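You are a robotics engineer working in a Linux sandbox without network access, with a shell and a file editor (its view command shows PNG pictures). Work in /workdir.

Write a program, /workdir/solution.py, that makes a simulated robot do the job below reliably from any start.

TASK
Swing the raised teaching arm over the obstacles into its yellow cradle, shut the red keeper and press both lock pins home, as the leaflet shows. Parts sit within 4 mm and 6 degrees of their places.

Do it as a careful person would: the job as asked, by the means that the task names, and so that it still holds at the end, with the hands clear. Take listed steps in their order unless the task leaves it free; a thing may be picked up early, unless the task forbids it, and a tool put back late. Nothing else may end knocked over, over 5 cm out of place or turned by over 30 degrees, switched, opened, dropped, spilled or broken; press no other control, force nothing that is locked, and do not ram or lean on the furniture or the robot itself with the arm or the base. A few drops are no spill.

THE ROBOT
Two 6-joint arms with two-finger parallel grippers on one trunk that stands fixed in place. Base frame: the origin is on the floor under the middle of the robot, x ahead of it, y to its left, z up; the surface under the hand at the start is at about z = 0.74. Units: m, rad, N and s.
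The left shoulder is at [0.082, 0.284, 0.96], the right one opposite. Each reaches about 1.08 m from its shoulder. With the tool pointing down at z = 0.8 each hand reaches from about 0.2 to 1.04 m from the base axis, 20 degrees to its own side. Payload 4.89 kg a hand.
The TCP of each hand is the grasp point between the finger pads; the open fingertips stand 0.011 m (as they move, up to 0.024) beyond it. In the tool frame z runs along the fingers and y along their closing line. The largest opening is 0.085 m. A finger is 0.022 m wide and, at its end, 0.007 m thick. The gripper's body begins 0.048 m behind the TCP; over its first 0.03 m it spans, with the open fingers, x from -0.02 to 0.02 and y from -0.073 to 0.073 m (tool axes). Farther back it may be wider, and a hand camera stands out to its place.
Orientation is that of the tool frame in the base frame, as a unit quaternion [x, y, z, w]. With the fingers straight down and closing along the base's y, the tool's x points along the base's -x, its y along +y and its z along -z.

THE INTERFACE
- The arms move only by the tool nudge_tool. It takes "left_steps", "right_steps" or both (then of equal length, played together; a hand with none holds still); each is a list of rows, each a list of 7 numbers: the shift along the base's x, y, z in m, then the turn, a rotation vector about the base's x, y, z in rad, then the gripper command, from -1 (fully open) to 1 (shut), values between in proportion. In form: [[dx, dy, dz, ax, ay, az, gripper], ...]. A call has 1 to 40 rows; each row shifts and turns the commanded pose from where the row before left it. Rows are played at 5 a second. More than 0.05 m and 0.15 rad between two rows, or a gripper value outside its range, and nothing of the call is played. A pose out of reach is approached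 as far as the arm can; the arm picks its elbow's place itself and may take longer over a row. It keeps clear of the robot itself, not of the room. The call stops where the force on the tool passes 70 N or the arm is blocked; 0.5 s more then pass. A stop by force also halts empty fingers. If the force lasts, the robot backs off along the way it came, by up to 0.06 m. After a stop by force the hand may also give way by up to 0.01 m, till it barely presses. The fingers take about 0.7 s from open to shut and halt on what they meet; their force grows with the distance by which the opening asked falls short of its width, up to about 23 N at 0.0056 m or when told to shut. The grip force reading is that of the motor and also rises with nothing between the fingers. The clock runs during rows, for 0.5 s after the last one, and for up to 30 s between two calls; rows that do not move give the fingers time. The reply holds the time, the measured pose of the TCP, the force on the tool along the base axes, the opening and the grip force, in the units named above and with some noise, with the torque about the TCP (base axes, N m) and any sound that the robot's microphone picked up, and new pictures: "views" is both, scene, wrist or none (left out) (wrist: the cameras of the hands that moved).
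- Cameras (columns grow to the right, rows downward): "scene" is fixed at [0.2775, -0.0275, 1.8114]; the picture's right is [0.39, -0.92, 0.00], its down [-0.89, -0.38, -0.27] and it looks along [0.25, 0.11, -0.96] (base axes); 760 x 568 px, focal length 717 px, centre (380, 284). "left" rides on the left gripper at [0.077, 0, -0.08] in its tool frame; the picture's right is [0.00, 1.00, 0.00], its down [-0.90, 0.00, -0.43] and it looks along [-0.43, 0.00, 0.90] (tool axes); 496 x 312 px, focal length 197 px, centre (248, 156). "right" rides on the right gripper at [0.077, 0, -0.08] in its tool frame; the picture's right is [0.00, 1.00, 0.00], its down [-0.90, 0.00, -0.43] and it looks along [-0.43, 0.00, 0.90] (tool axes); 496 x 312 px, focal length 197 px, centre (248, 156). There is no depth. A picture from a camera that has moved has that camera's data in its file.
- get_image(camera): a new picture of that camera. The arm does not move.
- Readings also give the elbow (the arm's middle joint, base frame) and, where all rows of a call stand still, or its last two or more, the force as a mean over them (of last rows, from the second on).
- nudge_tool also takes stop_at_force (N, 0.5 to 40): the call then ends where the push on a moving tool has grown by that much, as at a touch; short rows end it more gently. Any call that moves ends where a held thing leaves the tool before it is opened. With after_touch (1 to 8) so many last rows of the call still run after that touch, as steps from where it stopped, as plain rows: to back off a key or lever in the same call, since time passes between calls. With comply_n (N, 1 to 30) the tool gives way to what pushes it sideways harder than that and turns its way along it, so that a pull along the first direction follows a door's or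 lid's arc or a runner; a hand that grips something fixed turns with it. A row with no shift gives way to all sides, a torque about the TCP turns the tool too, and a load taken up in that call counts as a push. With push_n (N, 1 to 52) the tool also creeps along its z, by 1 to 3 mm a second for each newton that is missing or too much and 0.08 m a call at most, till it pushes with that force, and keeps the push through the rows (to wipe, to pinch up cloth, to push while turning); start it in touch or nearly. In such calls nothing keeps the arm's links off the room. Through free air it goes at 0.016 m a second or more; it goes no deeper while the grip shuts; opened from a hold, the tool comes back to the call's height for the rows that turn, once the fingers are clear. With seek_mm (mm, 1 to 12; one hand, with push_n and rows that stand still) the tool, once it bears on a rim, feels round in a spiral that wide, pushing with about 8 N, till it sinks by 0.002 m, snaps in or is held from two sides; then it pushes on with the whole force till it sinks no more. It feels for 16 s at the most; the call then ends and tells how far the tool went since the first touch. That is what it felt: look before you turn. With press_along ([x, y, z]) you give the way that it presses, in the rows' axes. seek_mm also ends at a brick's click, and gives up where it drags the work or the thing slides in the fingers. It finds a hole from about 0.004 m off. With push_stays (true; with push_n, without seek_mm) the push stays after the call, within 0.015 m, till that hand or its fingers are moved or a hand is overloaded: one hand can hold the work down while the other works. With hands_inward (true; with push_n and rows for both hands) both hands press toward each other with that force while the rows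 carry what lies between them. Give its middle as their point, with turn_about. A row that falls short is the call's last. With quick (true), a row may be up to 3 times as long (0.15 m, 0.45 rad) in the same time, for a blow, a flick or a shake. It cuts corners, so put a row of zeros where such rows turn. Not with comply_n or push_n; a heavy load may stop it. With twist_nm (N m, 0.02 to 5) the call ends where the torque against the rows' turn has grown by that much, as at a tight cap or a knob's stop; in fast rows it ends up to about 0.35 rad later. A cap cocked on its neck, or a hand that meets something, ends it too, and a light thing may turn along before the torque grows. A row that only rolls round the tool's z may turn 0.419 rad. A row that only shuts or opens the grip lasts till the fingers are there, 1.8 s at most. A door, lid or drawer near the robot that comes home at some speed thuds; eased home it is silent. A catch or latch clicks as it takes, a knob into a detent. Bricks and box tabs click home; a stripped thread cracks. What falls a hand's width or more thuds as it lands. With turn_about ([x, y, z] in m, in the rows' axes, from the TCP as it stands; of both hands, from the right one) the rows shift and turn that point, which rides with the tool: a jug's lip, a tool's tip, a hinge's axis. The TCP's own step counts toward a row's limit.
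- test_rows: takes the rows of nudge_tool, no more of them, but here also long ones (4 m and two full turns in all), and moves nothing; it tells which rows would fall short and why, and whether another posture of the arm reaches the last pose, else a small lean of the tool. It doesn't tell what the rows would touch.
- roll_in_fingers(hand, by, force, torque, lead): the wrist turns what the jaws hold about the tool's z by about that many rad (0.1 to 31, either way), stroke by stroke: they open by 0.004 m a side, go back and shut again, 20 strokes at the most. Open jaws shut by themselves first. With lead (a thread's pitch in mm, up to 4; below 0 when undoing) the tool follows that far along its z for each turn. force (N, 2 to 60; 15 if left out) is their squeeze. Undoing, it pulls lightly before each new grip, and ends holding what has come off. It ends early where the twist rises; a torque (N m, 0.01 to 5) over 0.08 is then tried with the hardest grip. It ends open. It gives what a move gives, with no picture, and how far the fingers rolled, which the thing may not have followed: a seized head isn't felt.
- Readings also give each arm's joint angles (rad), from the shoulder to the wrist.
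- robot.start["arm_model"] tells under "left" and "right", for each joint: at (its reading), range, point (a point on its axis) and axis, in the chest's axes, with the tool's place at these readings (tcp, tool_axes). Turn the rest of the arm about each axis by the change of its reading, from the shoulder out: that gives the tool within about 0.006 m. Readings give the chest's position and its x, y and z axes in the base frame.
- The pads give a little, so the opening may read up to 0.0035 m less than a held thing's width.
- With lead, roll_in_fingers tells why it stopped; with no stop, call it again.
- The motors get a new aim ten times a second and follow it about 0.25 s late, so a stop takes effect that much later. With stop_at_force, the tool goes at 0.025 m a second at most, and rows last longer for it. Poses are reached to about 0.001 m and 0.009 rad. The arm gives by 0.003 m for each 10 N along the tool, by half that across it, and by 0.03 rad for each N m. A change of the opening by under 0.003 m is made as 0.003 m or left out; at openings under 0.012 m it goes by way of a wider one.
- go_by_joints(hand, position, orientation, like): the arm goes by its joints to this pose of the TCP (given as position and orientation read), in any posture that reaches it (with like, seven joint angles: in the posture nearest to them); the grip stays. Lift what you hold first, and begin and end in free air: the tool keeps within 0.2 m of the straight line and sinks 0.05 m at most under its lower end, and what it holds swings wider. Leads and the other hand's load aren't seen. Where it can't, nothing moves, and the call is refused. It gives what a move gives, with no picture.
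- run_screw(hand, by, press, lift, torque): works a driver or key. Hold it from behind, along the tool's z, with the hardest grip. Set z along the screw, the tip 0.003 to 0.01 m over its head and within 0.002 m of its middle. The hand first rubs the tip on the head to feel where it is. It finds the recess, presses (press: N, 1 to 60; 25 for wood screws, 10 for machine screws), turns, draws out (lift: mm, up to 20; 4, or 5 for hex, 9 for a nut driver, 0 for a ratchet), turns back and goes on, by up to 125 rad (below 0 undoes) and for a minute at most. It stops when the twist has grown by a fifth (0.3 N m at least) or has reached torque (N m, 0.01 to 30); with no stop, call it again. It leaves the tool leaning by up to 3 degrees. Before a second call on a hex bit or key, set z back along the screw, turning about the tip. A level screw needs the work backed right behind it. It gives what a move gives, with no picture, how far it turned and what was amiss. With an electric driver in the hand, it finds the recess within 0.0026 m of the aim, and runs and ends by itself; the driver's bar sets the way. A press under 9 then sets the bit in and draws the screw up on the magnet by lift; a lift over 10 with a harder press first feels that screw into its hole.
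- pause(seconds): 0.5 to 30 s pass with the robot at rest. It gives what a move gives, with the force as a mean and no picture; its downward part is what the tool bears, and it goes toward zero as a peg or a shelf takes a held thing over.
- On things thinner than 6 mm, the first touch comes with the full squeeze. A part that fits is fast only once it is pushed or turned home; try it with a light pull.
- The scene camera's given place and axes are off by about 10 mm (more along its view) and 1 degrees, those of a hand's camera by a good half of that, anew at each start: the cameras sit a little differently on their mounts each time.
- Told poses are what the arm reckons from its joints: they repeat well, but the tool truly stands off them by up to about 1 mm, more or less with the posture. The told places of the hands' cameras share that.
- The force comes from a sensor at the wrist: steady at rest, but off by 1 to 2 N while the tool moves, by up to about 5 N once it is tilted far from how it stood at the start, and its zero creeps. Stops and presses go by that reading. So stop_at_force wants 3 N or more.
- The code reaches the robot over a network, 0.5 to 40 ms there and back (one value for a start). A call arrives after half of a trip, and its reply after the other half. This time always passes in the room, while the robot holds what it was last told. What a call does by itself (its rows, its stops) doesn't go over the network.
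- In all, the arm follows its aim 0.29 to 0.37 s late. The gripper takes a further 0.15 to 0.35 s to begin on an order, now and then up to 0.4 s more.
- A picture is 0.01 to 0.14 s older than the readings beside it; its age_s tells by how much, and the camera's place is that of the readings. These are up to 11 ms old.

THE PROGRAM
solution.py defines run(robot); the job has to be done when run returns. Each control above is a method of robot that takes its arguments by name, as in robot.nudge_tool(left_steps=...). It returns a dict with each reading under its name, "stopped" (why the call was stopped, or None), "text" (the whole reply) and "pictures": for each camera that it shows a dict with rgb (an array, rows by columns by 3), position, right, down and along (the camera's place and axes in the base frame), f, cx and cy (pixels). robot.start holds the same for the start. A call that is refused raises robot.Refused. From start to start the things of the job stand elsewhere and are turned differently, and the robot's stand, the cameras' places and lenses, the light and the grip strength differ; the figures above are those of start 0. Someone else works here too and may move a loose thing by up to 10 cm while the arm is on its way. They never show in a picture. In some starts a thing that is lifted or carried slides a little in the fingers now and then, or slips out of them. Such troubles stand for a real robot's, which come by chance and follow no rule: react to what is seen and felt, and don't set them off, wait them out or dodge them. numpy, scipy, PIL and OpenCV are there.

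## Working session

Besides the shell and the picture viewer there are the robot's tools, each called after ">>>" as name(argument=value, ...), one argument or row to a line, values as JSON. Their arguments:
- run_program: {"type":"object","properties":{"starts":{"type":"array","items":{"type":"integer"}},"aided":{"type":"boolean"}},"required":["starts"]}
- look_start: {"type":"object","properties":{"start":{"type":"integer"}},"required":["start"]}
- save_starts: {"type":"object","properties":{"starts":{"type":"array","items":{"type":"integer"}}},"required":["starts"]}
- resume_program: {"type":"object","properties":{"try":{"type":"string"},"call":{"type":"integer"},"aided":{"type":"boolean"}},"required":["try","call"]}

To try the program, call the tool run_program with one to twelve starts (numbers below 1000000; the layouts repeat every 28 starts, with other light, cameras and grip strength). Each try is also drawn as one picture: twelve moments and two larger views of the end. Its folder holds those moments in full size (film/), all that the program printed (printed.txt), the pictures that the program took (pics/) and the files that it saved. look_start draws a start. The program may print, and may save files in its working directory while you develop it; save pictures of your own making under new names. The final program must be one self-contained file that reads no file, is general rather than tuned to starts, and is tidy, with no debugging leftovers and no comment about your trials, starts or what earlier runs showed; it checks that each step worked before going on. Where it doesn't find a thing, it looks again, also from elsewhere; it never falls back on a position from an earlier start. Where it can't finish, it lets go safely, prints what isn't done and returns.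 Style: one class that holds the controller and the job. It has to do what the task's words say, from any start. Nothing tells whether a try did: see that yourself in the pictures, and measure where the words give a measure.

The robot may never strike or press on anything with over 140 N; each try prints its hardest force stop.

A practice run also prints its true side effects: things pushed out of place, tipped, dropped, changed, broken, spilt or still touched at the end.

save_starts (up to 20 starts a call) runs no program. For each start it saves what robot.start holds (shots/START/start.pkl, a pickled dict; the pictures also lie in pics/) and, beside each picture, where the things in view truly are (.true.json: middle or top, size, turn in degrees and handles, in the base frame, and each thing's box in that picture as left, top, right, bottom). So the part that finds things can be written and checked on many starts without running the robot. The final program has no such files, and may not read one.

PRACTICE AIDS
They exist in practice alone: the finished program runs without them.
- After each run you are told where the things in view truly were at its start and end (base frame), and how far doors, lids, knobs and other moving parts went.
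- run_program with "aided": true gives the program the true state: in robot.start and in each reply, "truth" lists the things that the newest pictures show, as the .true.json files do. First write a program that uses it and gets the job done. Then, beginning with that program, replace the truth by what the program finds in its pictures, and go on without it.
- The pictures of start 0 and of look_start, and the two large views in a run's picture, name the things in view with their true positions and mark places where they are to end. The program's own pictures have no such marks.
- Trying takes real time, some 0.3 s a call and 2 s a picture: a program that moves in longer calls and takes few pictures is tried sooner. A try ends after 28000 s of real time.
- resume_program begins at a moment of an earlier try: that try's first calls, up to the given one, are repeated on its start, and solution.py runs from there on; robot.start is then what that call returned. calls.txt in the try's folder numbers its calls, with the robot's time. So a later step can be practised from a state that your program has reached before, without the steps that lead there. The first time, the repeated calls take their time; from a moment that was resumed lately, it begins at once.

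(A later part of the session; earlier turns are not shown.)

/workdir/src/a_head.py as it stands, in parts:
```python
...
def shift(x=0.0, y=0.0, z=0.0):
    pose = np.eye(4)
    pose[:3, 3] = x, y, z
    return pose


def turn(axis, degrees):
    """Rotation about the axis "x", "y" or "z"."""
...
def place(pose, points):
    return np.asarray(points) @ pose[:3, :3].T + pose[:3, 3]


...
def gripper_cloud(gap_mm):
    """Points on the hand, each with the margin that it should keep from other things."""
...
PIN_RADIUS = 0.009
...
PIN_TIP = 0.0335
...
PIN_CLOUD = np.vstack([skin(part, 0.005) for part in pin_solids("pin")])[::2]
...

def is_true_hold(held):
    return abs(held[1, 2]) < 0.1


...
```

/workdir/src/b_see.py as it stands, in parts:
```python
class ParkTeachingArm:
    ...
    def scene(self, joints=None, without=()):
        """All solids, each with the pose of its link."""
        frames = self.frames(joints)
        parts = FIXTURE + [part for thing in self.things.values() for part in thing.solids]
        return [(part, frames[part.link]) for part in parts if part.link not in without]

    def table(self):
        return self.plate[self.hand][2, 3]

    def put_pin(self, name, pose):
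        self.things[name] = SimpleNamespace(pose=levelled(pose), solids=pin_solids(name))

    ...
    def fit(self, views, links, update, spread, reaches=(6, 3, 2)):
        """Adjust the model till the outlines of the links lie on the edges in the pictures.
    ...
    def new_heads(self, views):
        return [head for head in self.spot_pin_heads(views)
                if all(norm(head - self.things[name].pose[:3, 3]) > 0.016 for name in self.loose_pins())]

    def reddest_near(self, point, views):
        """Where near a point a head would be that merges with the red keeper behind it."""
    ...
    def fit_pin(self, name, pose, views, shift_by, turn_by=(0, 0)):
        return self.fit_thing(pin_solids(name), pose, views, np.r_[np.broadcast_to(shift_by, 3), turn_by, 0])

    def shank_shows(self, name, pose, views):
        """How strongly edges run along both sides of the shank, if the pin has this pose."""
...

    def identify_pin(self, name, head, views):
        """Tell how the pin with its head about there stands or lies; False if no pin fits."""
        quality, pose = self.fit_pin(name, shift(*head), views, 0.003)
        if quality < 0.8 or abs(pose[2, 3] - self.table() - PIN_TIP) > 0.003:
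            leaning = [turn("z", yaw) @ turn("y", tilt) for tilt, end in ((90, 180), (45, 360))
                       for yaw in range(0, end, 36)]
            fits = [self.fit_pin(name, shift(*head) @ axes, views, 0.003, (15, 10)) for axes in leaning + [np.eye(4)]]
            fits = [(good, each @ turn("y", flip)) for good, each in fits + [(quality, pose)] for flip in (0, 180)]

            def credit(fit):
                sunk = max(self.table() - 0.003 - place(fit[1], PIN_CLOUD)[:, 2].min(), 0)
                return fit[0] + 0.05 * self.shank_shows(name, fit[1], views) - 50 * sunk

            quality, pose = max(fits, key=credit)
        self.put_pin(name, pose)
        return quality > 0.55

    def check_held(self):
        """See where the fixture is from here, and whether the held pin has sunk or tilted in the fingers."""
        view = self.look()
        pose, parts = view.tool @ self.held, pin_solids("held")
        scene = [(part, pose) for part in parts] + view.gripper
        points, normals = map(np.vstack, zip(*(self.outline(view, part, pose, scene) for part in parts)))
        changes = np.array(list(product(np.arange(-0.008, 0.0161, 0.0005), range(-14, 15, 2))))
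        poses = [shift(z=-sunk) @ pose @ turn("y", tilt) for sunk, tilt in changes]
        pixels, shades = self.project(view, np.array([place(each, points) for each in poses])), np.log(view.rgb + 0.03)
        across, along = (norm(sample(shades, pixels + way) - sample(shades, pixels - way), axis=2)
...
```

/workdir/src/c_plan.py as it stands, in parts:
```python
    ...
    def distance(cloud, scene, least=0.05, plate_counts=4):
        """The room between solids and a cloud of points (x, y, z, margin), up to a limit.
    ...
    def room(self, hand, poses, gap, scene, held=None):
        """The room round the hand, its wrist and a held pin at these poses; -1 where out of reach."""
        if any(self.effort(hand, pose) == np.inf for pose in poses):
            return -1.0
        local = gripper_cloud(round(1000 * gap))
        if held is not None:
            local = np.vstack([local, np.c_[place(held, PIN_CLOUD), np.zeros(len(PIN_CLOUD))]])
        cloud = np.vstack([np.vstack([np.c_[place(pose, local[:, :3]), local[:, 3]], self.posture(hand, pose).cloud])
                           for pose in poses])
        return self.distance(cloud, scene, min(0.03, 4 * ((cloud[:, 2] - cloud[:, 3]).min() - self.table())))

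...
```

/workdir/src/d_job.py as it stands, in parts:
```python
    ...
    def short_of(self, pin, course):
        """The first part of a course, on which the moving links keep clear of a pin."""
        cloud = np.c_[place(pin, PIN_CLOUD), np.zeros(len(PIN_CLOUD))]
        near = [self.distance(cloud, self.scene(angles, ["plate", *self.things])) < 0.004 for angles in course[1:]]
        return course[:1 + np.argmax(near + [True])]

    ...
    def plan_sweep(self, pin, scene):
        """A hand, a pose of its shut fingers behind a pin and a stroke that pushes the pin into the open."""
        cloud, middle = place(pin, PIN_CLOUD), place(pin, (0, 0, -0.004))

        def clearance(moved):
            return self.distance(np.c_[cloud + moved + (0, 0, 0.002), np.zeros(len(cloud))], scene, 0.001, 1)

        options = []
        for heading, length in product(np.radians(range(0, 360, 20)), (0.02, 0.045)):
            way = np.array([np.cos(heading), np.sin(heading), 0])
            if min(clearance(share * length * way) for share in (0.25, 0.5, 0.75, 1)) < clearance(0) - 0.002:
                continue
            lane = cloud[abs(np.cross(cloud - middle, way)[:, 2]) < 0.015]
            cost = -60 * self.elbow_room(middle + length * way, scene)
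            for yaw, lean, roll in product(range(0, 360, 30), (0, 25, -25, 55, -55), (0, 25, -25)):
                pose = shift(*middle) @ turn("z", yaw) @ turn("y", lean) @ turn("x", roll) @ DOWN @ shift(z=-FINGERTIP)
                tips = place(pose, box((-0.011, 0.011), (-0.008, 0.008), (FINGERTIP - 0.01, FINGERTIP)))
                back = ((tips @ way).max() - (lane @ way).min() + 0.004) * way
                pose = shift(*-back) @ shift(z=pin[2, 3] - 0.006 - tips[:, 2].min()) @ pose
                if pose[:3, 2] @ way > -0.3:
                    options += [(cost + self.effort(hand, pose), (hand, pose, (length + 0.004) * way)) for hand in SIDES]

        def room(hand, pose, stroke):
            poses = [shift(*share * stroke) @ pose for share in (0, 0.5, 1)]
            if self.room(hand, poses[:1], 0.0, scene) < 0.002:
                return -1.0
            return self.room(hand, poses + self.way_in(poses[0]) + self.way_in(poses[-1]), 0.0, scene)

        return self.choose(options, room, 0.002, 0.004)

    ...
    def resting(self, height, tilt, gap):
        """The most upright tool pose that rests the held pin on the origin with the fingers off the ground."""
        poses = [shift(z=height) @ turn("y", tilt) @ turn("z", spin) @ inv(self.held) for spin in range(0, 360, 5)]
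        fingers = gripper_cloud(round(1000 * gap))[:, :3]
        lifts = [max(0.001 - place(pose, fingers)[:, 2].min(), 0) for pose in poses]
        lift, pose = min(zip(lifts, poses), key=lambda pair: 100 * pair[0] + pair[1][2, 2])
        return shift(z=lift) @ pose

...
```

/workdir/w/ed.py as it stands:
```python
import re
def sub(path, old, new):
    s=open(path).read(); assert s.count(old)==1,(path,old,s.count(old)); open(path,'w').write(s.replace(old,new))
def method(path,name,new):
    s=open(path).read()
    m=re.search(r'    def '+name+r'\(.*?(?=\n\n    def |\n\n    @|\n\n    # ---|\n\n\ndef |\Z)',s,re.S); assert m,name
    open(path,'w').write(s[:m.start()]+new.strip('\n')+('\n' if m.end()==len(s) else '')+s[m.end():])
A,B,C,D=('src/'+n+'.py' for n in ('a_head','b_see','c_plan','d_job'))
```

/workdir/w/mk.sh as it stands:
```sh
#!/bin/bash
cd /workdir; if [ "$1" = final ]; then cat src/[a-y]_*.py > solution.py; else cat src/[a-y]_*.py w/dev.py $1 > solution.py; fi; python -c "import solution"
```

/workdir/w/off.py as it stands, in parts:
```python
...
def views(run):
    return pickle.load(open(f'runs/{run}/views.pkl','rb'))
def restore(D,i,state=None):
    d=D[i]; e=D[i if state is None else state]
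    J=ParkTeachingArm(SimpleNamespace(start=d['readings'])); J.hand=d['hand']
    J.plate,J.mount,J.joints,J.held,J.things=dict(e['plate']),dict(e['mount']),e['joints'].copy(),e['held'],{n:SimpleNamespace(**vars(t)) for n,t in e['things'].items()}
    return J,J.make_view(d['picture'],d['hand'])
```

```bash
cd /workdir && python w/log.py 015 | cut -c1-1000; grep -v "^   #\|view\|shank_shows\|fit_pin\|fit_byst" runs/015_start34/log.txt | tail -32 | cut -c1-200
```

```text
015_start10 survey D0 D3 D2 D1 D4 pick |TESTDROP [-53.4, 38.0, 97.7] search_pins pick |TESTDROP [-83.0, -23.1, 115.3] search_pins pick insert put_aside pick insert put_aside pick insert <held -6.6,19.7,-60> d-6.9 d7.2 d15.5 press !snap#269 pick |TESTDROP [-77.4, -252.1, 164.5] !thud#293 search_pins pick |TESTDROP [22.6, -141.2, 168.0] !thud#319 search_pins pick insert put_aside pick insert <held -5.5,19.6,-60> d-7.1 d0.2 d0.3 <held -5.5,19.6,-60> d-7.3 d0.1 d0.2 <held -5.5,19.6,-60> d-6.9 d-0.0 <held -5.5,19.6,-60> d-6.9 d5.1 d14.8 press !snap#402 |DONE |calls 411 pics 70 cpu 30
015_start3 survey D0 D3 D2 D1 D4 pick |TESTDROP [-35.6, 41.9, 107.4] search_pins pick insert put_aside pick |TESTDROP [-82.2, 48.2, 115.0] search_pins pick search_pins pick insert put_aside pick insert <held 6.3,18.7,60> d-6.8 d7.2 d14.7 press !snap#293 pick |TESTDROP [-20.7, -278.2, 157.4] search_pins pick |TESTDROP [-28.6, -233.1, 169.8] search_pins pick insert <held -6.0,20.1,-60> d-6.8 d6.2 d14.2 press !snap#381 |DONE |calls 390 pics 71 cpu 39
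015_start34 survey D0 D3 D3 D2 D3 D1 D4 pick |TESTDROP [-19.4, 11.3, 126.2] search_pins pick insert put_aside pick |TESTDROP [-50.7, -1.0, 109.1] search_pins pick insert <held 0.0,16.0,30> d-6.8 d6.7 d14.2 press !snap#293 <turntable pin 0.83 [-1.0, -0.1, -0.4]> pick |TESTDROP [12.2, -200.8, 175.7] search_pins pick |TESTDROP [9.3, -234.1, 155.6] search_pins pick insert put_aside |Giving up, as there is no free place for the pin. Not done: locking the keeper. recover |calls 373 pics 62 cpu 34
015_start5 survey D0 D3 D2 D3 D1 D4 pick |TESTDROP [-84.4, 19.7, 124.7] !thud#187 search_pins pick |TESTDROP [-46.2, 19.1, 121.1] search_pins pick insert put_aside pick insert <held 6.2,19.0,60> d-7.7 d3.9 d15.0 press press !snap#278 pick |TESTDROP [-46.3, -234.0, 161.6] !thud#302 search_pins pick sweep pick insert put_aside pick |TESTDROP [-13.2, -211.1, 180.1] search_pins pick insert put_aside pick insert <held -5.7,20.1,-45> d-7.4 d7.4 d14.9 press !snap#421 |DONE |calls 430 pics 71 cpu 38
TESTDROP [12.2, -200.8, 175.7]
>> search_pins
 * spot_pin_heads [] true [([-55.6, -0.1, 36.5], 0), ([12.4, -202.1, 104.5], 0)] (0.0s)
 * spot_pin_heads [[12.4, -198.6, 111.7]] true [([-55.6, -0.1, 36.5], 0), ([12.4, -202.1, 104.5], 0)] (0.0s)
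 * spot_pin_heads [[11.9, -199.1, 109.5]] true [([-55.6, -0.1, 36.5], 0), ([12.4, -202.1, 104.5], 0)] (0.0s)
>> lock keeper
>> pick loose pin 0 keeper
 * plan_pick ('right', [-0.0, 0.0, 0.0, 15.0]) (0.1s)
>> inspect loose pin 0
 * note_bystanders [('tape', None)] (0.2s)
 * spot_pin_heads [[12.8, -198.9, 110.3]] true [([-55.6, -0.1, 36.5], 0), ([12.4, -202.1, 104.5], 0)] (0.0s)
 * identify_pin True mid[11.8, -201.4, 103.9] axis[0.0, 0.0, 1.0] true [([-55.6, -0.1, 36.5], 0), ([12.4, -202.1, 104.5], 0)] (0.6s)
 * plan_pick ('right', [-0.0, 0.0, 0.0, 15.0]) (0.1s)
TESTDROP [9.3, -234.1, 155.6]
>> search_pins
 * spot_pin_heads [] true [([-55.6, -0.1, 36.5], 0), ([9.4, -234.1, 114.5], 0)] (0.0s)
 * spot_pin_heads [[8.3, -229.7, 137.0]] true [([-55.6, -0.1, 36.5], 0), ([9.4, -234.1, 114.5], 0)] (0.0s)
 * spot_pin_heads [[8.3, -229.7, 137.0]] true [([-55.6, -0.1, 36.5], 0), ([9.4, -234.1, 114.5], 0)] (0.0s)
>> lock keeper
>> pick loose pin 0 keeper
 * plan_pick ('right', [0.0, 0.0, 0.0, -0.0]) (0.1s)
>> inspect loose pin 0
 * note_bystanders [('tape', None)] (0.1s)
 * spot_pin_heads [[6.1, -231.4, 141.8]] true [([-55.6, -0.1, 36.5], 0), ([9.4, -234.1, 114.5], 0)] (0.0s)
 * identify_pin True mid[8.1, -234.7, 138.1] axis[0.02, 0.07, -1.0] true [([-55.6, -0.1, 36.5], 0), ([9.4, -234.1, 114.5], 0)] (0.6s)
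 * plan_pick None (0.2s)
 * plan_pick ('right', [-0.48, 0.54, 0.0, 44.96]) (0.1s)
>> insert keeper
>> put_aside
Giving up, as there is no free place for the pin. Not done: locking the keeper.
>> recover
calls 373 pics 62 cpu 34
```

```bash
cd /workdir && cat > w/e1.py <<'EOF'
exec(open('w/ed.py').read())
sub(D,'''        fingers = gripper_cloud(round(1000 * gap))[:, :3]
        lifts = [max(0.001 - place(pose, fingers)[:, 2].min(), 0) for pose in poses]
''','''        cloud = gripper_cloud(round(1000 * gap))
        lifts = [max(0.001 - (place(pose, cloud[:, :3])[:, 2] - cloud[:, 3]).min(), 0) for pose in poses]
''')
sub(D,'with the fingers off the ground','with the hand off the ground')
sub(B,'''                sunk = max(self.table() - 0.003 - place(fit[1], PIN_CLOUD)[:, 2].min(), 0)
                return fit[0] + 0.05 * self.shank_shows(name, fit[1], views) - 50 * sunk
''','''                cloud = np.c_[place(fit[1], PIN_CLOUD), np.zeros(len(PIN_CLOUD))]
                height = cloud[:, 2].min() - self.table()
                afloat = self.distance(cloud, self.scene(without=[name]), min(height, 0.02), 1)
                return fit[0] + 0.05 * self.shank_shows(name, fit[1], views) - 50 * max(-height, afloat, 0.003)
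''')
EOF
python w/e1.py; cat > w/t11.py <<'EOF'
exec(open('w/off.py').read())
import re
# replay every inspect of the given runs: compare identified pose with truth
for run in sorted(sum([glob.glob(f'runs/{a}*') for a in sys.argv[1:]],[])):
    run=run[5:]; L=open(f'runs/{run}/log.txt').read().split('\n'); D=views(run)
    for k,l in enumerate(L):
        if l.startswith('>> inspect'):
            name=l[11:]; ids=[int(m.split()[1]) for m in L[k:k+25] if m.startswith('   view')][:2]
            if len(ids)<2: continue
            J,_=restore(D,ids[1]); V=[restore(D,i)[1] for i in ids]; t=J.things.pop(name).pose[:3,3]; P=J.plate[J.hand][:3,3]
            heads=sorted(J.new_heads(V),key=lambda h:norm(h-t)); near=[h for h in heads[:1] if norm(h-t)<0.03]
            ok=any(J.identify_pin(name,h,V) for h in near+J.reddest_near(t,V))
            T=[x for x in D[ids[1]]['truth']+D[ids[0]]['truth'] if x['name']=='lock pin']
            if not ok: print(run,ids,'NOT',((t-P)*1000).round(),[((np.array(x['centre'])-P)*1000).round() for x in T[:2]]); continue
            p=J.things[name].pose; mid=place(p,(0,0,-0.0105)); x=min(T,key=lambda x:norm(x['centre']-mid),default=None)
            e=norm(x['centre']-mid)*1000 if x else 99; dt=abs(np.degrees(np.arccos(p[2,2]))-x['tilt']) if x else 99
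            if e>2.5 or dt>6: print(run,ids,'BAD',round(e,1),round(dt),((mid-P)*1000).round())
            else: print('.',end='')
EOF
python w/t11.py 015 014 013 011
```

```text
......011_start12 [40, 41] BAD 1.4 11 [-132. -303.    7.]
.........011_start25 [33, 34] BAD 3.0 10 [-53.  91.   6.]
.....013_start10 [28, 29] BAD 2.5 10 [-127.  150.    7.]
....013_start3 [36, 37] BAD 3.9 24 [-128.    1.   13.]
..........014_start10 [46, 47] NOT [  49. -188.   33.] [array([-55.,  -0.,  37.]), array([  31., -232.,  115.])]
.014_start10 [53, 54] NOT [  48. -188.   33.] [array([-55.,  -0.,  37.]), array([  31., -232.,  115.])]
.014_start10 [60, 61] NOT [  49. -188.   33.] [array([-55.,  -0.,  37.]), array([  31., -232.,  115.])]
.014_start10 [67, 68] NOT [  49. -188.   33.] [array([-55.,  -0.,  37.]), array([  31., -232.,  115.])]
.014_start10 [74, 75] NOT [  48. -188.   33.] [array([-55.,  -0.,  37.]), array([  31., -232.,  115.])]
.014_start10 [81, 82] NOT [  48. -189.   33.] [array([-55.,  -0.,  37.]), array([  31., -232.,  115.])]
.014_start10 [88, 89] NOT [  48. -189.   33.] [array([-55.,  -0.,  37.]), array([  31., -232.,  115.])]
.....014_start22 [49, 50] BAD 2.1 12 [-233. -283.    9.]
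....................015_start10 [58, 59] BAD 2.5 4 [  78. -143.    7.]
015_start10 [61, 62] BAD 1.8 7 [  88. -328.   10.]
...015_start3 [37, 38] NOT [ 70. -91.  95.] [array([-187.,   54.,    9.]), array([-141., -284.,   23.])]
...........015_start34 [59, 60] BAD 2.9 4 [   9. -233.  117.]
......015_start5 [53, 54] BAD 0.9 8 [ -47. -147.    8.]
...
```

```bash
cd /workdir && cat > w/e1.py <<'EOF'
exec(open('w/ed.py').read())
sub(B,'''            quality, pose = max(fits, key=credit)
''','''            quality, pose = max(fits, key=credit)
            if abs(pose[2, 2]) < 0.5 and pose[2, 3] - self.table() < 0.014:
                heading = np.degrees(np.arctan2(pose[1, 2], pose[0, 2]))
                flat = shift(*pose[:2, 3], self.table() + PIN_RADIUS) @ turn("z", heading) @ turn("y", 90)
                good, flat = self.fit_pin(name, flat, views, (0, 0.003, 0.003), (10, 0))
                print('FLAT', round(quality, 2), round(good, 2), round(credit((quality, pose)), 2), round(credit((good, flat)), 2), round(np.degrees(np.arccos(pose[2, 2]))), end=' ')
                if good > quality - 0.08:
                    pose = flat
''')
EOF
python w/e1.py; sed -i "s/else: print('.',end='')/else: print('ok',round(e,1),x['tilt'])/; s/,((mid-P)\*1000).round())/,((mid-P)*1000).round(),x['tilt'])/" w/t11.py; python w/t11.py 015 014 013 011 | grep FLAT
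```

```text
FLAT 0.82 0.84 0.76 0.79 94 ok 0.8 90
FLAT 0.77 0.73 0.72 0.59 88 ok 0.8 90
FLAT 0.87 0.84 0.92 0.89 79 ok 0.8 90
FLAT 0.91 0.85 1.03 0.81 80 ok 1.0 90
FLAT 0.92 0.9 0.92 0.82 80 ok 1.0 90
FLAT 0.84 0.92 0.86 0.89 92 ok 1.0 90
FLAT 0.88 0.86 0.95 0.95 91 ok 1.3 90
FLAT 0.75 0.86 0.65 0.87 114 ok 0.7 90
FLAT 0.85 0.79 0.83 0.78 85 ok 0.8 90
FLAT 0.86 0.85 0.9 0.86 90 ok 1.1 90
FLAT 0.91 0.95 0.9 0.95 78 ok 2.1 90
FLAT 0.85 0.85 0.85 0.8 92 ok 1.3 90
FLAT 0.9 0.88 0.86 0.81 98 014_start3 [50, 51] BAD 2.6 9 [-61. -76.   9.] 99
FLAT 0.85 0.78 0.8 0.78 95 014_start5 [34, 35] BAD 2.6 8 [-63.  73.   9.] 98
FLAT 0.96 0.97 0.99 1.02 93 ok 0.4 90
FLAT 0.82 0.72 0.79 0.7 89 ok 1.2 90
FLAT 0.8 0.81 0.87 0.83 91 ok 1.2 90
FLAT 0.8 0.78 0.91 0.89 90 ok 1.4 90
FLAT 0.89 0.89 1.0 1.01 92 ok 1.2 90
FLAT 0.81 0.79 0.84 0.76 86 ok 0.7 90
FLAT 0.87 0.86 0.96 0.94 97 ok 1.3 90
FLAT 0.9 0.97 0.95 0.99 90 ok 0.5 90
FLAT 0.92 0.97 1.03 1.11 92 ok 0.4 90
FLAT 0.93 0.91 0.83 0.82 91 ok 0.5 90
FLAT 0.91 0.97 0.98 1.05 90 ok 0.5 90
FLAT 0.86 0.86 0.95 0.94 90 ok 0.7 90
FLAT 0.86 0.88 0.97 1.0 89 ok 0.8 90
FLAT 0.89 0.89 0.91 0.88 91 ok 0.3 90
FLAT 0.92 0.91 0.98 0.95 91 ok 0.5 90
FLAT 0.85 0.74 0.86 0.7 95 ok 1.0 100
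FLAT 0.92 0.97 0.88 0.95 91 ok 0.9 90
FLAT 0.91 0.9 0.99 0.95 82 ok 0.7 90
FLAT 0.99 0.97 1.02 1.02 88 ok 0.6 90
FLAT 0.84 0.84 1.02 0.99 92 ok 0.6 90
FLAT 0.89 0.82 0.89 0.84 89 ok 0.6 90
```

```bash
cd /workdir && cat > w/e1.py <<'EOF'
exec(open('w/ed.py').read())
method(B,'identify_pin','''    def identify_pin(self, name, head, views):
        """Tell how the pin with its head about there stands or lies; False if no pin fits."""
        scene = self.scene(without=[name])

        def credit(good, pin):
            """A pose is the likelier the better its shank shows, and unlikely if it is sunk or afloat."""
            height = pin_cloud(pin)[:, 2].min() - self.table()
            afloat = self.distance(pin_cloud(pin), scene, min(height, 0.02), plate_counts=1)
            return good + 0.05 * self.shank_shows(name, pin, views) - 50 * max(-height, afloat, 0.003)

        quality, pose = self.fit_pin(name, shift(*head), views, 0.003)
        if quality < 0.8 or abs(pose[2, 3] - self.table() - PIN_TIP) > 0.003:
            leaning = [turn("z", yaw) @ turn("y", tilt) for tilt, end in ((90, 180), (45, 360))
                       for yaw in range(0, end, 36)]
            fits = [self.fit_pin(name, shift(*head) @ axes, views, 0.003, (15, 10)) for axes in leaning + [np.eye(4)]]
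            fits = [(good, each @ turn("y", flip)) for good, each in fits + [(quality, pose)] for flip in (0, 180)]
            quality, pose = max(fits, key=lambda fit: credit(*fit))
        if abs(pose[2, 2]) < 0.5 and pose[2, 3] - self.table() < 0.014:
            heading = np.degrees(np.arctan2(pose[1, 2], pose[0, 2]))
            flat = shift(*pose[:2, 3], self.table() + PIN_RADIUS) @ turn("z", heading) @ turn("y", 90)
            good, flat = self.fit_pin(name, flat, views, (0, 0.003, 0.003), (10, 0))
            if good > quality - 0.15 and self.distance(pin_cloud(flat), scene, plate_counts=1) > -0.002:
                pose = flat
        self.put_pin(name, pose)
        return quality > 0.55
''')
sub(A,'''def is_true_hold(held):''','''def pin_cloud(pose):
    """Points on a pin, with no margin."""
    return np.c_[place(pose, PIN_POINTS), np.zeros(len(PIN_POINTS))]


def is_true_hold(held):''')
sub(C,'np.c_[place(held, PIN_CLOUD), np.zeros(len(PIN_CLOUD))]','pin_cloud(held)')
sub(D,'''        cloud = np.c_[place(pin, PIN_CLOUD), np.zeros(len(PIN_CLOUD))]
''','''        cloud = pin_cloud(pin)
''')
sub(D,'self.distance(np.c_[cloud + moved + (0, 0, 0.002), np.zeros(len(cloud))], scene, 0.001, 1)','self.distance(pin_cloud(shift(*moved[:2], 0.002) @ pin), scene, 0.001, plate_counts=1)')
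sub(D,'clearance(0) - 0.002','clearance((0, 0)) - 0.002')
for f in (A,B,C,D):
    t=open(f).read().replace('PIN_CLOUD','PIN_POINTS'); open(f,'w').write(t)
EOF
python w/e1.py; sed -i 's/PIN_CLOUD/PIN_POINTS/g' w/t*.py; python w/t11.py 015 014 013 011 | grep -v "^ok\|014_start10"; w/mk.sh
```

```text
013_start10 [28, 29] BAD 2.5 10 [-127.  150.    7.] 90
013_start3 [36, 37] BAD 3.9 24 [-128.    1.   13.] 90
015_start3 [37, 38] NOT [ 70. -91.  95.] [array([-187.,   54.,    9.]), array([-141., -284.,   23.])]
015_start34 [59, 60] BAD 2.9 4 [   9. -233.  117.] 0
```

>>> run_program(
  starts=[32,36,42,43,48,49,51,52,54,55],
  aided=true,
)

```text
start 32: the program ran to its end; ended at 392 s after 223 calls; force stops 0; side effects: none; picture: runs/016_start32/film.png
truly, at the start (base frame, m): lock pin middle [0.662, 0.364, 0.763], turned -7.0 degrees; lock pin middle [0.47, -0.288, 0.763], turned -32.0 degrees; keeper bar middle [0.606, -0.17, 0.832], turned to 90.0 degrees (shut 0.0, open 90.0); teaching arm forearm middle [0.526, 0.18, 0.906], turned to 28.0 degrees (shut 0.0, open 28.0); teaching arm hand middle [0.489, 0.282, 0.909], turned to -42.0 degrees (shut 0.0, open -42.0); pin holder middle [0.59, -0.36, 0.753], turned -90.0 degrees; teaching arm upper link middle [0.557, 0.095, 0.869], turned to 16.0 degrees (shut 0.0, open 16.0); green cylinder middle [0.4, -0.05, 0.775], turned -90.0 degrees; teaching arm turntable middle [0.574, 0.061, 0.786], turned to -160.0 degrees (shut 0.0, open -160.0); pin holder middle [0.59, 0.36, 0.753], turned -90.0 degrees; wooden pillar middle [0.4, 0.19, 0.782], turned -110.0 degrees; leaflet middle [0.825, 0.01, 0.873], turned -98.0 degrees; marker cone middle [0.39, 0.07, 0.792], turned -78.0 degrees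; masking tape middle [0.85, -0.44, 0.752], turned -83.0 degrees
truly, at the end (base frame, m): lock pin middle [0.514, 0.06, 0.777], turned -21.0 degrees; lock pin middle [0.548, -0.168, 0.833], turned -17.0 degrees; pin holder middle [0.59, 0.36, 0.753], turned -90.0 degrees; pin holder middle [0.59, -0.36, 0.753], turned -90.0 degrees; wooden pillar middle [0.4, 0.19, 0.782], turned -110.0 degrees
truly, parts that move: keeper bar turns from 0 (shut) to 90 (open) degrees: 90 at the start, -0 to 91.9 on the way, 0 at the end; teaching arm forearm turns from 0 (shut) to 28 (open) degrees: 28 at the start, -1.1 to 29.9 on the way, -0.8 at the end; teaching arm hand turns from 0 (shut) to -42 (open) degrees: -42 at the start, -42.5 to 1.5 on the way, 1.1 at the end; teaching arm upper link turns from 0 (shut) to 16 (open) degrees: 16 at the start, 0.1 to 16 on the way, 0.1 at the end; teaching arm turntable turns from 0 (shut) to -160 (open) degrees: -160 at the start, -160 to 0.1 on the way, -0 at the end

start 36: the program ran to its end; ended at 390 s after 225 calls; force stops 0; side effects: none; picture: runs/016_start36/film.png
truly, at the start (base frame, m): lock pin middle [0.759, 0.405, 0.763], turned -135.0 degrees; lock pin middle [0.597, -0.317, 0.763], turned -176.0 degrees; teaching arm hand middle [0.589, 0.232, 0.909], turned to -42.0 degrees (shut 0.0, open -42.0); teaching arm forearm middle [0.626, 0.13, 0.906], turned to 28.0 degrees (shut 0.0, open 28.0); keeper bar middle [0.706, -0.22, 0.832], turned to 90.0 degrees (shut 0.0, open 90.0); teaching arm upper link middle [0.657, 0.045, 0.869], turned to 16.0 degrees (shut 0.0, open 16.0); wooden pillar middle [0.5, 0.14, 0.782], turned -110.0 degrees; pin holder middle [0.69, 0.31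, 0.753], turned -90.0 degrees; leaflet middle [0.859, -0.106, 0.873], turned -90.0 degrees; teaching arm turntable middle [0.674, 0.011, 0.786], turned to -160.0 degrees (shut 0.0, open -160.0); green cylinder middle [0.5, -0.1, 0.775], turned -90.0 degrees; pin holder middle [0.69, -0.41, 0.753], turned -90.0 degrees; marker cone middle [0.49, 0.02, 0.792], turned -78.0 degrees
truly, at the end (base frame, m): lock pin middle [0.614, 0.01, 0.777], turned -180.0 degrees; lock pin middle [0.648, -0.218, 0.833], turned -176.0 degrees; wooden pillar middle [0.5, 0.14, 0.782], turned -110.0 degrees
truly, parts that move: teaching arm hand turns from 0 (shut) to -42 (open) degrees: -42 at the start, -42.5 to -0.3 on the way, -0.3 at the end; teaching arm forearm turns from 0 (shut) to 28 (open) degrees: 28 at the start, -1.2 to 28.5 on the way, -1.2 at the end; keeper bar turns from 0 (shut) to 90 (open) degrees: 90 at the start, -0 to 90.9 on the way, 0.1 at the end; teaching arm upper link turns from 0 (shut) to 16 (open) degrees: 16 at the start, 0.8 to 16.1 on the way, 0.8 at the end; teaching arm turntable turns from 0 (shut) to -160 (open) degrees: -160 at the start, -160 to 0.3 on the way, -0.1 at the end

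start 42: the program ran to its end; ended at 367 s after 223 calls; force stops 0; side effects: none; picture: runs/016_start42/film.png
truly, at the start (base frame, m): lock pin middle [0.594, 0.264, 0.763], turned 178.0 degrees; lock pin middle [0.553, -0.29, 0.763], turned 86.0 degrees; teaching arm forearm middle [0.526, 0.18, 0.906], turned to 28.0 degrees (shut 0.0, open 28.0); teaching arm hand middle [0.489, 0.282, 0.909], turned to -42.0 degrees (shut 0.0, open -42.0); teaching arm upper link middle [0.557, 0.095, 0.869], turned to 16.0 degrees (shut 0.0, open 16.0); keeper bar middle [0.606, -0.17, 0.832], turned to 90.0 degrees (shut 0.0, open 90.0); wooden pillar middle [0.4, 0.19, 0.782], turned -110.0 degrees; teaching arm turntable middle [0.574, 0.062, 0.786], turned to -160.0 degrees (shut 0.0, open -160.0); pin holder middle [0.59, -0.36, 0.753], turned -90.0 degrees; leaflet middle [0.788, -0.086, 0.873], turned -85.0 degrees; marker cone middle [0.39, 0.07, 0.792], turned -78.0 degrees; pin holder middle [0.59, 0.36, 0.753], turned -90.0 degrees; masking tape middle [0.85, -0.44, 0.752], turned -83.0 degrees; green cylinder middle [0.4, -0.05, 0.775], turned -90.0 degrees
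truly, at the end (base frame, m): lock pin middle [0.514, 0.06, 0.777], turned 149.0 degrees; lock pin middle [0.548, -0.168, 0.833], turned 56.0 degrees; pin holder middle [0.59, 0.36, 0.753], turned -90.0 degrees; pin holder middle [0.59, -0.36, 0.753], turned -90.0 degrees; wooden pillar middle [0.4, 0.19, 0.782], turned -110.0 degrees
truly, parts that move: teaching arm forearm turns from 0 (shut) to 28 (open) degrees: 28 at the start, -2 to 28.7 on the way, -1.7 at the end; teaching arm hand turns from 0 (shut) to -42 (open) degrees: -42 at the start, -42.5 to 1 on the way, 0.7 at the end; teaching arm upper link turns from 0 (shut) to 16 (open) degrees: 16 at the start, 0.8 to 16 on the way, 0.8 at the end; keeper bar turns from 0 (shut) to 90 (open) degrees: 90 at the start, -0 to 90.9 on the way, 0.1 at the end; teaching arm turntable turns from 0 (shut) to -160 (open) degrees: -160 at the start, -160.1 to 0.3 on the way, 0 at the end

start 43: the program ran to its end; ended at 425 s after 246 calls; force stops 0; side effects: none; picture: runs/016_start43/film.png
truly, at the start (base frame, m): lock pin middle [0.602, 0.263, 0.763], turned 81.0 degrees; lock pin middle [0.566, -0.295, 0.763], turned -174.0 degrees; teaching arm hand middle [0.589, 0.182, 0.909], turned to -42.0 degrees (shut 0.0, open -42.0); teaching arm forearm middle [0.626, 0.08, 0.906], turned to 28.0 degrees (shut 0.0, open 28.0); teaching arm upper link middle [0.657, -0.005, 0.869], turned to 16.0 degrees (shut 0.0, open 16.0); keeper bar middle [0.706, -0.27, 0.832], turned to 90.0 degrees (shut 0.0, open 90.0); wooden pillar middle [0.5, 0.09, 0.782], turned -110.0 degrees; marker cone middle [0.49, -0.03, 0.792], turned -78.0 degrees; teaching arm turntable middle [0.674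, -0.038, 0.786], turned to -160.0 degrees (shut 0.0, open -160.0); pin holder middle [0.69, -0.46, 0.753], turned -90.0 degrees; pin holder middle [0.69, 0.26, 0.753], turned -90.0 degrees; green cylinder middle [0.5, -0.15, 0.775], turned -90.0 degrees; leaflet middle [0.849, -0.006, 0.873], turned -78.0 degrees
truly, at the end (base frame, m): lock pin middle [0.614, -0.04, 0.777], turned 51.0 degrees; lock pin middle [0.648, -0.268, 0.833], turned -175.0 degrees; wooden pillar middle [0.5, 0.09, 0.782], turned -110.0 degrees
truly, parts that move: teaching arm hand turns from 0 (shut) to -42 (open) degrees: -42 at the start, -42.5 to 2.3 on the way, 1.7 at the end; teaching arm forearm turns from 0 (shut) to 28 (open) degrees: 28 at the start, -2 to 28.4 on the way, -1.5 at the end; teaching arm upper link turns from 0 (shut) to 16 (open) degrees: 16 at the start, 0.4 to 17 on the way, 0.4 at the end; keeper bar turns from 0 (shut) to 90 (open) degrees: 90 at the start, -0 to 90.5 on the way, -0 at the end; teaching arm turntable turns from 0 (shut) to -160 (open) degrees: -160 at the start, -160 to 0.3 on the way, 0.1 at the end

start 48: the program ran to its end; ended at 380 s after 223 calls; force stops 0; side effects: none; picture: runs/016_start48/film.png
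truly, at the start (base frame, m): lock pin middle [0.502, 0.321, 0.763], turned 56.0 degrees; lock pin middle [0.484, -0.163, 0.763], turned -47.0 degrees; teaching arm hand middle [0.439, 0.432, 0.909], turned to -42.0 degrees (shut 0.0, open -42.0); teaching arm forearm middle [0.476, 0.33, 0.906], turned to 28.0 degrees (shut 0.0, open 28.0); keeper bar middle [0.556, -0.02, 0.832], turned to 90.0 degrees (shut 0.0, open 90.0); leaflet middle [0.746, 0.01, 0.873], turned -94.0 degrees; pin holder middle [0.54, -0.21, 0.753], turned -90.0 degrees; teaching arm upper link middle [0.507, 0.245, 0.869], turned to 16.0 degrees (shut 0.0, open 16.0); pin holder middle [0.54, 0.51, 0.753], turned -90.0 degrees; masking tape middle [0.8, -0.29, 0.752], turned -83.0 degrees; teaching arm turntable middle [0.524, 0.212, 0.786], turned to -160.0 degrees (shut 0.0, open -160.0); notebook middle [0.8, 0.59, 0.746], turned -97.0 degrees; wooden pillar middle [0.35, 0.34, 0.782], turned -110.0 degrees
truly, at the end (base frame, m): lock pin middle [0.464, 0.21, 0.777], turned 41.0 degrees; lock pin middle [0.498, -0.018, 0.833], turned -32.0 degrees; pin holder middle [0.54, 0.51, 0.753], turned -90.0 degrees; pin holder middle [0.54, -0.21, 0.753], turned -90.0 degrees; wooden pillar middle [0.35, 0.34, 0.782], turned -110.0 degrees
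truly, parts that move: teaching arm hand turns from 0 (shut) to -42 (open) degrees: -42 at the start, -42.5 to -0.1 on the way, -0.3 at the end; teaching arm forearm turns from 0 (shut) to 28 (open) degrees: 28 at the start, -0.8 to 28 on the way, -0.8 at the end; keeper bar turns from 0 (shut) to 90 (open) degrees: 90 at the start, -0 to 90.2 on the way, 0.1 at the end; teaching arm upper link turns from 0 (shut) to 16 (open) degrees: 16 at the start, 0.5 to 16.2 on the way, 0.5 at the end; teaching arm turntable turns from 0 (shut) to -160 (open) degrees: -160 at the start, -160 to 0.2 on the way, -0.1 at the end

start 49: the program ran to its end; ended at 375 s after 223 calls; force stops 0; side effects: none; picture: runs/016_start49/film.png
truly, at the start (base frame, m): lock pin middle [0.649, 0.239, 0.763], turned 13.0 degrees; lock pin middle [0.507, -0.465, 0.763], turned 179.0 degrees; teaching arm forearm middle [0.526, 0.18, 0.906], turned to 28.0 degrees (shut 0.0, open 28.0); teaching arm upper link middle [0.557, 0.095, 0.869], turned to 16.0 degrees (shut 0.0, open 16.0); teaching arm hand middle [0.489, 0.282, 0.909], turned to -42.0 degrees (shut 0.0, open -42.0); teaching arm turntable middle [0.574, 0.061, 0.786], turned to -160.0 degrees (shut 0.0, open -160.0); keeper bar middle [0.606, -0.17, 0.832], turned to 90.0 degrees (shut 0.0, open 90.0); wooden pillar middle [0.4, 0.19, 0.782], turned -110.0 degrees; marker cone middle [0.39, 0.07, 0.792], turned -78.0 degrees; pin holder middle [0.59, -0.36, 0.753], turned -90.0 degrees; green cylinder middle [0.4, -0.05, 0.775], turned -90.0 degrees; leaflet middle [0.816, -0.017, 0.873], turned -73.0 degrees; pin holder middle [0.59, 0.36, 0.753], turned -90.0 degrees; masking tape middle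 [0.85, -0.44, 0.752], turned -83.0 degrees
truly, at the end (base frame, m): lock pin middle [0.514, 0.06, 0.777], turned -2.0 degrees; lock pin middle [0.548, -0.169, 0.833], turned -136.0 degrees; pin holder middle [0.59, 0.36, 0.753], turned -90.0 degrees; pin holder middle [0.59, -0.36, 0.753], turned -90.0 degrees; wooden pillar middle [0.4, 0.19, 0.782], turned -110.0 degrees
truly, parts that move: teaching arm forearm turns from 0 (shut) to 28 (open) degrees: 28 at the start, -2.1 to 28 on the way, -1.9 at the end; teaching arm upper link turns from 0 (shut) to 16 (open) degrees: 16 at the start, 0.4 to 16.2 on the way, 0.4 at the end; teaching arm hand turns from 0 (shut) to -42 (open) degrees: -42 at the start, -42.5 to 2.4 on the way, 2.4 at the end; teaching arm turntable turns from 0 (shut) to -160 (open) degrees: -160 at the start, -160 to 0.3 on the way, -0.2 at the end; keeper bar turns from 0 (shut) to 90 (open) degrees: 90 at the start, -0 to 90 on the way, -0 at the end

start 51: the program ran to its end; ended at 385 s after 225 calls; force stops 0; side effects: none; picture: runs/016_start51/film.png
truly, at the start (base frame, m): lock pin middle [0.848, 0.126, 0.763], turned -45.0 degrees; lock pin middle [0.647, -0.457, 0.763], turned 59.0 degrees; teaching arm forearm middle [0.676, 0.131, 0.906], turned to 28.0 degrees (shut 0.0, open 28.0); teaching arm hand middle [0.639, 0.232, 0.909], turned to -42.0 degrees (shut 0.0, open -42.0); teaching arm upper link middle [0.707, 0.045, 0.869], turned to 16.0 degrees (shut 0.0, open 16.0); wooden pillar middle [0.55, 0.14, 0.782], turned -110.0 degrees; marker cone middle [0.54, 0.02, 0.792], turned -78.0 degrees; teaching arm turntable middle [0.724, 0.012, 0.786], turned to -160.0 degrees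 (shut 0.0, open -160.0); green cylinder middle [0.55, -0.1, 0.775], turned -90.0 degrees; pin holder middle [0.74, -0.41, 0.753], turned -90.0 degrees; keeper bar middle [0.756, -0.22, 0.832], turned to 90.0 degrees (shut 0.0, open 90.0)
truly, at the end (base frame, m): lock pin middle [0.664, 0.01, 0.777], turned -60.0 degrees; lock pin middle [0.698, -0.218, 0.833], turned 73.0 degrees
truly, parts that move: teaching arm forearm turns from 0 (shut) to 28 (open) degrees: 28 at the start, -0.9 to 28.6 on the way, -0.7 at the end; teaching arm hand turns from 0 (shut) to -42 (open) degrees: -42 at the start, -42.5 to -0.2 on the way, -0.7 at the end; teaching arm upper link turns from 0 (shut) to 16 (open) degrees: 16 at the start, 0.6 to 16.3 on the way, 0.6 at the end; teaching arm turntable turns from 0 (shut) to -160 (open) degrees: -160 at the start, -160 to 0.3 on the way, 0.2 at the end; keeper bar turns from 0 (shut) to 90 (open) degrees: 90 at the start, -0 to 90.4 on the way, -0 at the end

start 52: the program ran to its end; ended at 585 s after 338 calls; force stops 0; side effects: none; picture: runs/016_start52/film.png
truly, at the start (base frame, m): lock pin middle [0.828, 0.473, 0.763], turned 134.0 degrees; lock pin middle [0.631, -0.192, 0.763], turned -100.0 degrees; teaching arm hand middle [0.689, 0.332, 0.909], turned to -42.0 degrees (shut 0.0, open -42.0); teaching arm forearm middle [0.726, 0.23, 0.906], turned to 28.0 degrees (shut 0.0, open 28.0); green cylinder middle [0.6, 0.0, 0.775], turned -90.0 degrees; keeper bar middle [0.806, -0.12, 0.832], turned to 90.0 degrees (shut 0.0, open 90.0); teaching arm upper link middle [0.757, 0.145, 0.869], turned to 16.0 degrees (shut 0.0, open 16.0); wooden pillar middle [0.6, 0.24, 0.782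], turned -110.0 degrees; marker cone middle [0.59, 0.12, 0.792], turned -78.0 degrees; pin holder middle [0.79, -0.31, 0.753], turned -90.0 degrees; pin holder middle [0.79, 0.41, 0.753], turned -90.0 degrees; teaching arm turntable middle [0.774, 0.111, 0.786], turned to -160.0 degrees (shut 0.0, open -160.0)
truly, at the end (base frame, m): lock pin middle [0.748, -0.118, 0.84], turned -166.0 degrees; lock pin middle [0.714, 0.11, 0.777], turned -133.0 degrees
truly, parts that move: teaching arm hand turns from 0 (shut) to -42 (open) degrees: -42 at the start, -42.5 to 2.2 on the way, 1.6 at the end; teaching arm forearm turns from 0 (shut) to 28 (open) degrees: 28 at the start, -0.8 to 28 on the way, -0.5 at the end; keeper bar turns from 0 (shut) to 90 (open) degrees: 90 at the start, -0 to 90 on the way, -0 at the end; teaching arm upper link turns from 0 (shut) to 16 (open) degrees: 16 at the start, -0.2 to 16.2 on the way, -0.2 at the end; teaching arm turntable turns from 0 (shut) to -160 (open) degrees: -160 at the start, -160 to 0.6 on the way, 0.1 at the end

start 54: the program ran to its end; ended at 464 s after 258 calls; force stops 0; side effects: none; picture: runs/016_start54/film.png
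truly, at the start (base frame, m): lock pin middle [0.567, 0.149, 0.763], turned 146.0 degrees; lock pin middle [0.539, -0.305, 0.763], turned 44.0 degrees; teaching arm forearm middle [0.576, 0.13, 0.906], turned to 28.0 degrees (shut 0.0, open 28.0); teaching arm upper link middle [0.607, 0.045, 0.869], turned to 16.0 degrees (shut 0.0, open 16.0); teaching arm hand middle [0.539, 0.232, 0.909], turned to -42.0 degrees (shut 0.0, open -42.0); keeper bar middle [0.656, -0.22, 0.832], turned to 90.0 degrees (shut 0.0, open 90.0); teaching arm turntable middle [0.624, 0.011, 0.786], turned to -160.0 degrees (shut 0.0, open -160.0); pin holder middle [0.64, -0.41, 0.753], turned -90.0 degrees; wooden pillar middle [0.45, 0.14, 0.782], turned -110.0 degrees; leaflet middle [0.829, -0.01, 0.873], turned -82.0 degrees; marker cone middle [0.44, 0.02, 0.792], turned -78.0 degrees; green cylinder middle [0.45, -0.1, 0.775], turned -90.0 degrees; pin holder middle [0.64, 0.31, 0.753], turned -90.0 degrees
truly, at the end (base frame, m): lock pin middle [0.564, 0.01, 0.777], turned 100.0 degrees; lock pin middle [0.598, -0.218, 0.833], turned 43.0 degrees; wooden pillar middle [0.45, 0.14, 0.782], turned -110.0 degrees; pin holder middle [0.64, 0.31, 0.753], turned -90.0 degrees
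truly, parts that move: teaching arm forearm turns from 0 (shut) to 28 (open) degrees: 28 at the start, -0.8 to 29.1 on the way, -0.7 at the end; teaching arm upper link turns from 0 (shut) to 16 (open) degrees: 16 at the start, 0.5 to 16.1 on the way, 0.5 at the end; teaching arm hand turns from 0 (shut) to -42 (open) degrees: -42 at the start, -42.5 to -0.2 on the way, -0.5 at the end; keeper bar turns from 0 (shut) to 90 (open) degrees: 90 at the start, -0 to 90 on the way, 0.1 at the end; teaching arm turntable turns from 0 (shut) to -160 (open) degrees: -160 at the start, -160 to 0.4 on the way, 0.2 at the end

start 55: the program ran to its end; ended at 376 s after 223 calls; force stops 0; side effects: none; picture: runs/016_start55/film.png
truly, at the start (base frame, m): lock pin middle [0.756, 0.278, 0.763], turned 135.0 degrees; lock pin middle [0.752, -0.212, 0.763], turned 24.0 degrees; teaching arm hand middle [0.589, 0.332, 0.909], turned to -42.0 degrees (shut 0.0, open -42.0); teaching arm forearm middle [0.626, 0.23, 0.906], turned to 28.0 degrees (shut 0.0, open 28.0); teaching arm upper link middle [0.657, 0.145, 0.869], turned to 16.0 degrees (shut 0.0, open 16.0); keeper bar middle [0.706, -0.12, 0.832], turned to 90.0 degrees (shut 0.0, open 90.0); pin holder middle [0.69, 0.41, 0.753], turned -90.0 degrees; wooden pillar middle [0.5, 0.24, 0.782], turned -110.0 degrees; green cylinder middle [0.5, 0.0, 0.775], turned -90.0 degrees; pin holder middle [0.69, -0.31, 0.753], turned -90.0 degrees; teaching arm turntable middle [0.674, 0.111, 0.786], turned to -160.0 degrees (shut 0.0, open -160.0); marker cone middle [0.49, 0.12, 0.792], turned -78.0 degrees
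truly, at the end (base frame, m): lock pin middle [0.614, 0.11, 0.777], turned 120.0 degrees; lock pin middle [0.648, -0.118, 0.833], turned 39.0 degrees; wooden pillar middle [0.5, 0.24, 0.782], turned -110.0 degrees
truly, parts that move: teaching arm hand turns from 0 (shut) to -42 (open) degrees: -42 at the start, -42.5 to 1.1 on the way, 0.7 at the end; teaching arm forearm turns from 0 (shut) to 28 (open) degrees: 28 at the start, 0.1 to 28.4 on the way, 0.5 at the end; teaching arm upper link turns from 0 (shut) to 16 (open) degrees: 16 at the start, -0.6 to 16.4 on the way, -0.6 at the end; keeper bar turns from 0 (shut) to 90 (open) degrees: 90 at the start, -0 to 90.7 on the way, 0.1 at the end; teaching arm turntable turns from 0 (shut) to -160 (open) degrees: -160 at the start, -160 to 0.2 on the way, -0.1 at the end
```

```bash
cd /workdir && python w/log.py 016 | cut -c1-700; n=$(grep -n ">> insert keeper" runs/016_start52/log.txt | head -1 | cut -d: -f1); sed -n "$n,+48p" runs/016_start52/log.txt | sed 's/stopped in row \([0-9]*\) ([a-z]* hand): the force on the tool changed by as m[a-z]*/STOP\1/; s/lean \[-*0.0, -*0.0\] //' | cut -c1-200
```

```text
016_start32 survey D0 D3 D2 D1 D4 pick insert d-7.1 d5.2 d14.9 press !snap#176 <turntable pin 0.81 [-0.1, 0.2, 0.3]> pick insert <held -1.2,15.9,0> d-7.0 d7.1 d15.3 press !snap#214 |DONE |calls 223 pics 34 cpu 14
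016_start36 survey D0 D3 D2 D1 D4 pick insert d-7.0 d5.0 d14.2 press !snap#178 <turntable pin 0.81 [0.3, -0.0, -0.5]> pick insert d-6.8 d7.2 d15.3 press !snap#216 |DONE |calls 225 pics 34 cpu 14
016_start42 survey D0 D3 D2 D1 D4 pick insert d-7.1 d4.9 d15.0 press !snap#176 pick insert d-7.6 d6.1 d14.1 press !snap#214 |DONE |calls 223 pics 34 cpu 14
016_start43 survey D0 D3 D3 D2 D1 D4 pick insert d-7.1 d8.0 d14.4 press !snap#199 <turntable pin 0.84 [0.1, -0.0, -0.7]> pick insert d-7.8 d5.5 d14.3 press !snap#237 |DONE |calls 246 pics 36 cpu 14
016_start48 survey D0 D3 D2 D1 D4 pick insert d-6.8 d6.6 d15.0 press !snap#176 pick insert d-6.3 d4.9 d14.4 press !snap#214 |DONE |calls 223 pics 34 cpu 13
016_start49 survey D0 D3 D2 D1 D4 pick insert d-6.2 d7.8 d14.8 press !snap#176 <turntable pin 0.82 [-0.2, 0.0, -0.3]> pick insert d-6.4 d7.4 d15.0 press !snap#214 |DONE |calls 223 pics 34 cpu 14
016_start51 survey D0 D3 D2 D1 D4 pick insert d-7.5 d5.0 d14.7 press !snap#178 pick insert d-7.1 d6.6 d14.6 press !snap#216 |DONE |calls 225 pics 34 cpu 14
016_start52 survey D0 D3 q0.57 D3 D2 D1 D4 pick insert STOP#189: the held thing left the tool; the comm |the pin has slipped out of its grip. recover search_pins pick insert put_aside pick insert <held 6.5,18.8,60> d-7.3 d6.6 d14.3 press !snap#249 pick search_pins pick insert <held 1.0,14.9,15> d-7.1 d4.7 d13.7 press |Giving up, as there is no room to press the pin. Not done: locking the keeper. |calls 338 pics 61 cpu 21
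016_start54 survey D0 D3 D2 D1 D4 pick insert d-7.1 d7.5 d15.2 press !snap#177 (press)x4 pick insert d-6.9 d7.2 d15.0 press !snap#249 |DONE |calls 258 pics 38 cpu 15
016_start55 survey D0 D3 D2 D1 D4 pick insert d-6.6 d7.7 d14.7 press !snap#176 pick insert d-7.0 d5.6 d14.4 press !snap#214 |DONE |calls 223 pics 34 cpu 13
>> insert keeper
   #328 563s l [-20.3, -224.4, 162.1] lean [-14.0, 4.0] yaw 75.0 F [0.9, -0.5, -0.3] gap 17.6  [0.1, -0.2, -0.5, 1.6, -0.0] ([-3.0, -0.0, 25.0], 1)
   view 60 # 330
 * fit_fixture q0.79 ('plate', 'turntable', 'keeper') P[768.9, 109.7, 740.1] yaw0.23 j[-0.0, 0.08, -0.46, 0.71, 0.07] (0.0s)
 * check_held [1.0, -0.0, 14.9] askew 15 (0.1s)
   #331 565s l [-20.4, -224.0, 152.2] lean [-14.0, 4.0] yaw 75.0 F [1.0, 0.1, 0.7] gap 17.6  [0.1, -0.2, -0.5, 1.6, -0.0] ([-3.0, -0.0, 25.0], 1)
   #332 566s l [-19.3, -223.7, 148.3] lean [-15.0, 4.0] yaw 75.0 F [1.1, 0.0, 0.0] gap 17.6  [0.1, -0.2, -0.5, 1.6, -0.0] ([-3.0, -0.0, 26.0], 1)
   #333 567s l [-20.5, -223.8, 146.3] lean [-14.0, 4.0] yaw 75.0 F [1.5, -0.7, 0.3] gap 17.6  [0.1, -0.2, -0.5, 1.6, -0.0] ([-3.0, 0.0, 26.0], 1)
 * depth_in -7.1 (0.0s)
   #334 571s l [-20.1, -224.6, 134.5] lean [-15.0, 4.0] yaw 75.0 F [1.9, -1.1, 0.8] gap 17.6 STOP15 [0.1, -0.2, -0.5, 1.6, -0.0] ([-3.0, -0.0, 26.0], 0)
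 * depth_in 4.7 (0.0s)
 * depth_in 4.7 (0.0s)
 * depth_in 4.7 (0.0s)
 * depth_in 4.7 (0.0s)
   #335 576s l [-20.0, -224.4, 125.5] lean [-14.0, 4.0] yaw 75.0 F [3.1, -2.5, 7.6] gap 17.6  [0.1, -0.2, -0.5, 1.6, -0.0] ([-3.0, 0.0, 26.0], 0)
 * depth_in 13.7 (0.0s)
 * depth_in 13.7 (0.0s)
 * depth_in 13.7 (0.0s)
   #336 578s l [-20.0, -224.3, 125.5] lean [-14.0, 4.0] yaw 75.0 F [0.8, 1.0, 0.1] gap 29.7  [0.1, -0.2, -0.5, 1.6, -0.0] ([-3.0, 0.0, 26.0], 0)
   #337 580s l [-18.0, -213.9, 155.8] lean [-14.0, 4.0] yaw 75.0 F [0.1, 0.4, -0.5] gap 29.7  [0.1, -0.2, -0.5, 1.6, -0.0] ([-1.0, -1.0, 58.0], 0)
>> press keeper
Giving up, as there is no room to press the pin. Not done: locking the keeper.
   #338 585s l [-369.0, 419.3, 360.0] yaw 0.0 F [0.9, 0.9, 0.3] gap 29.7 
calls 338 pics 61 cpu 21
```

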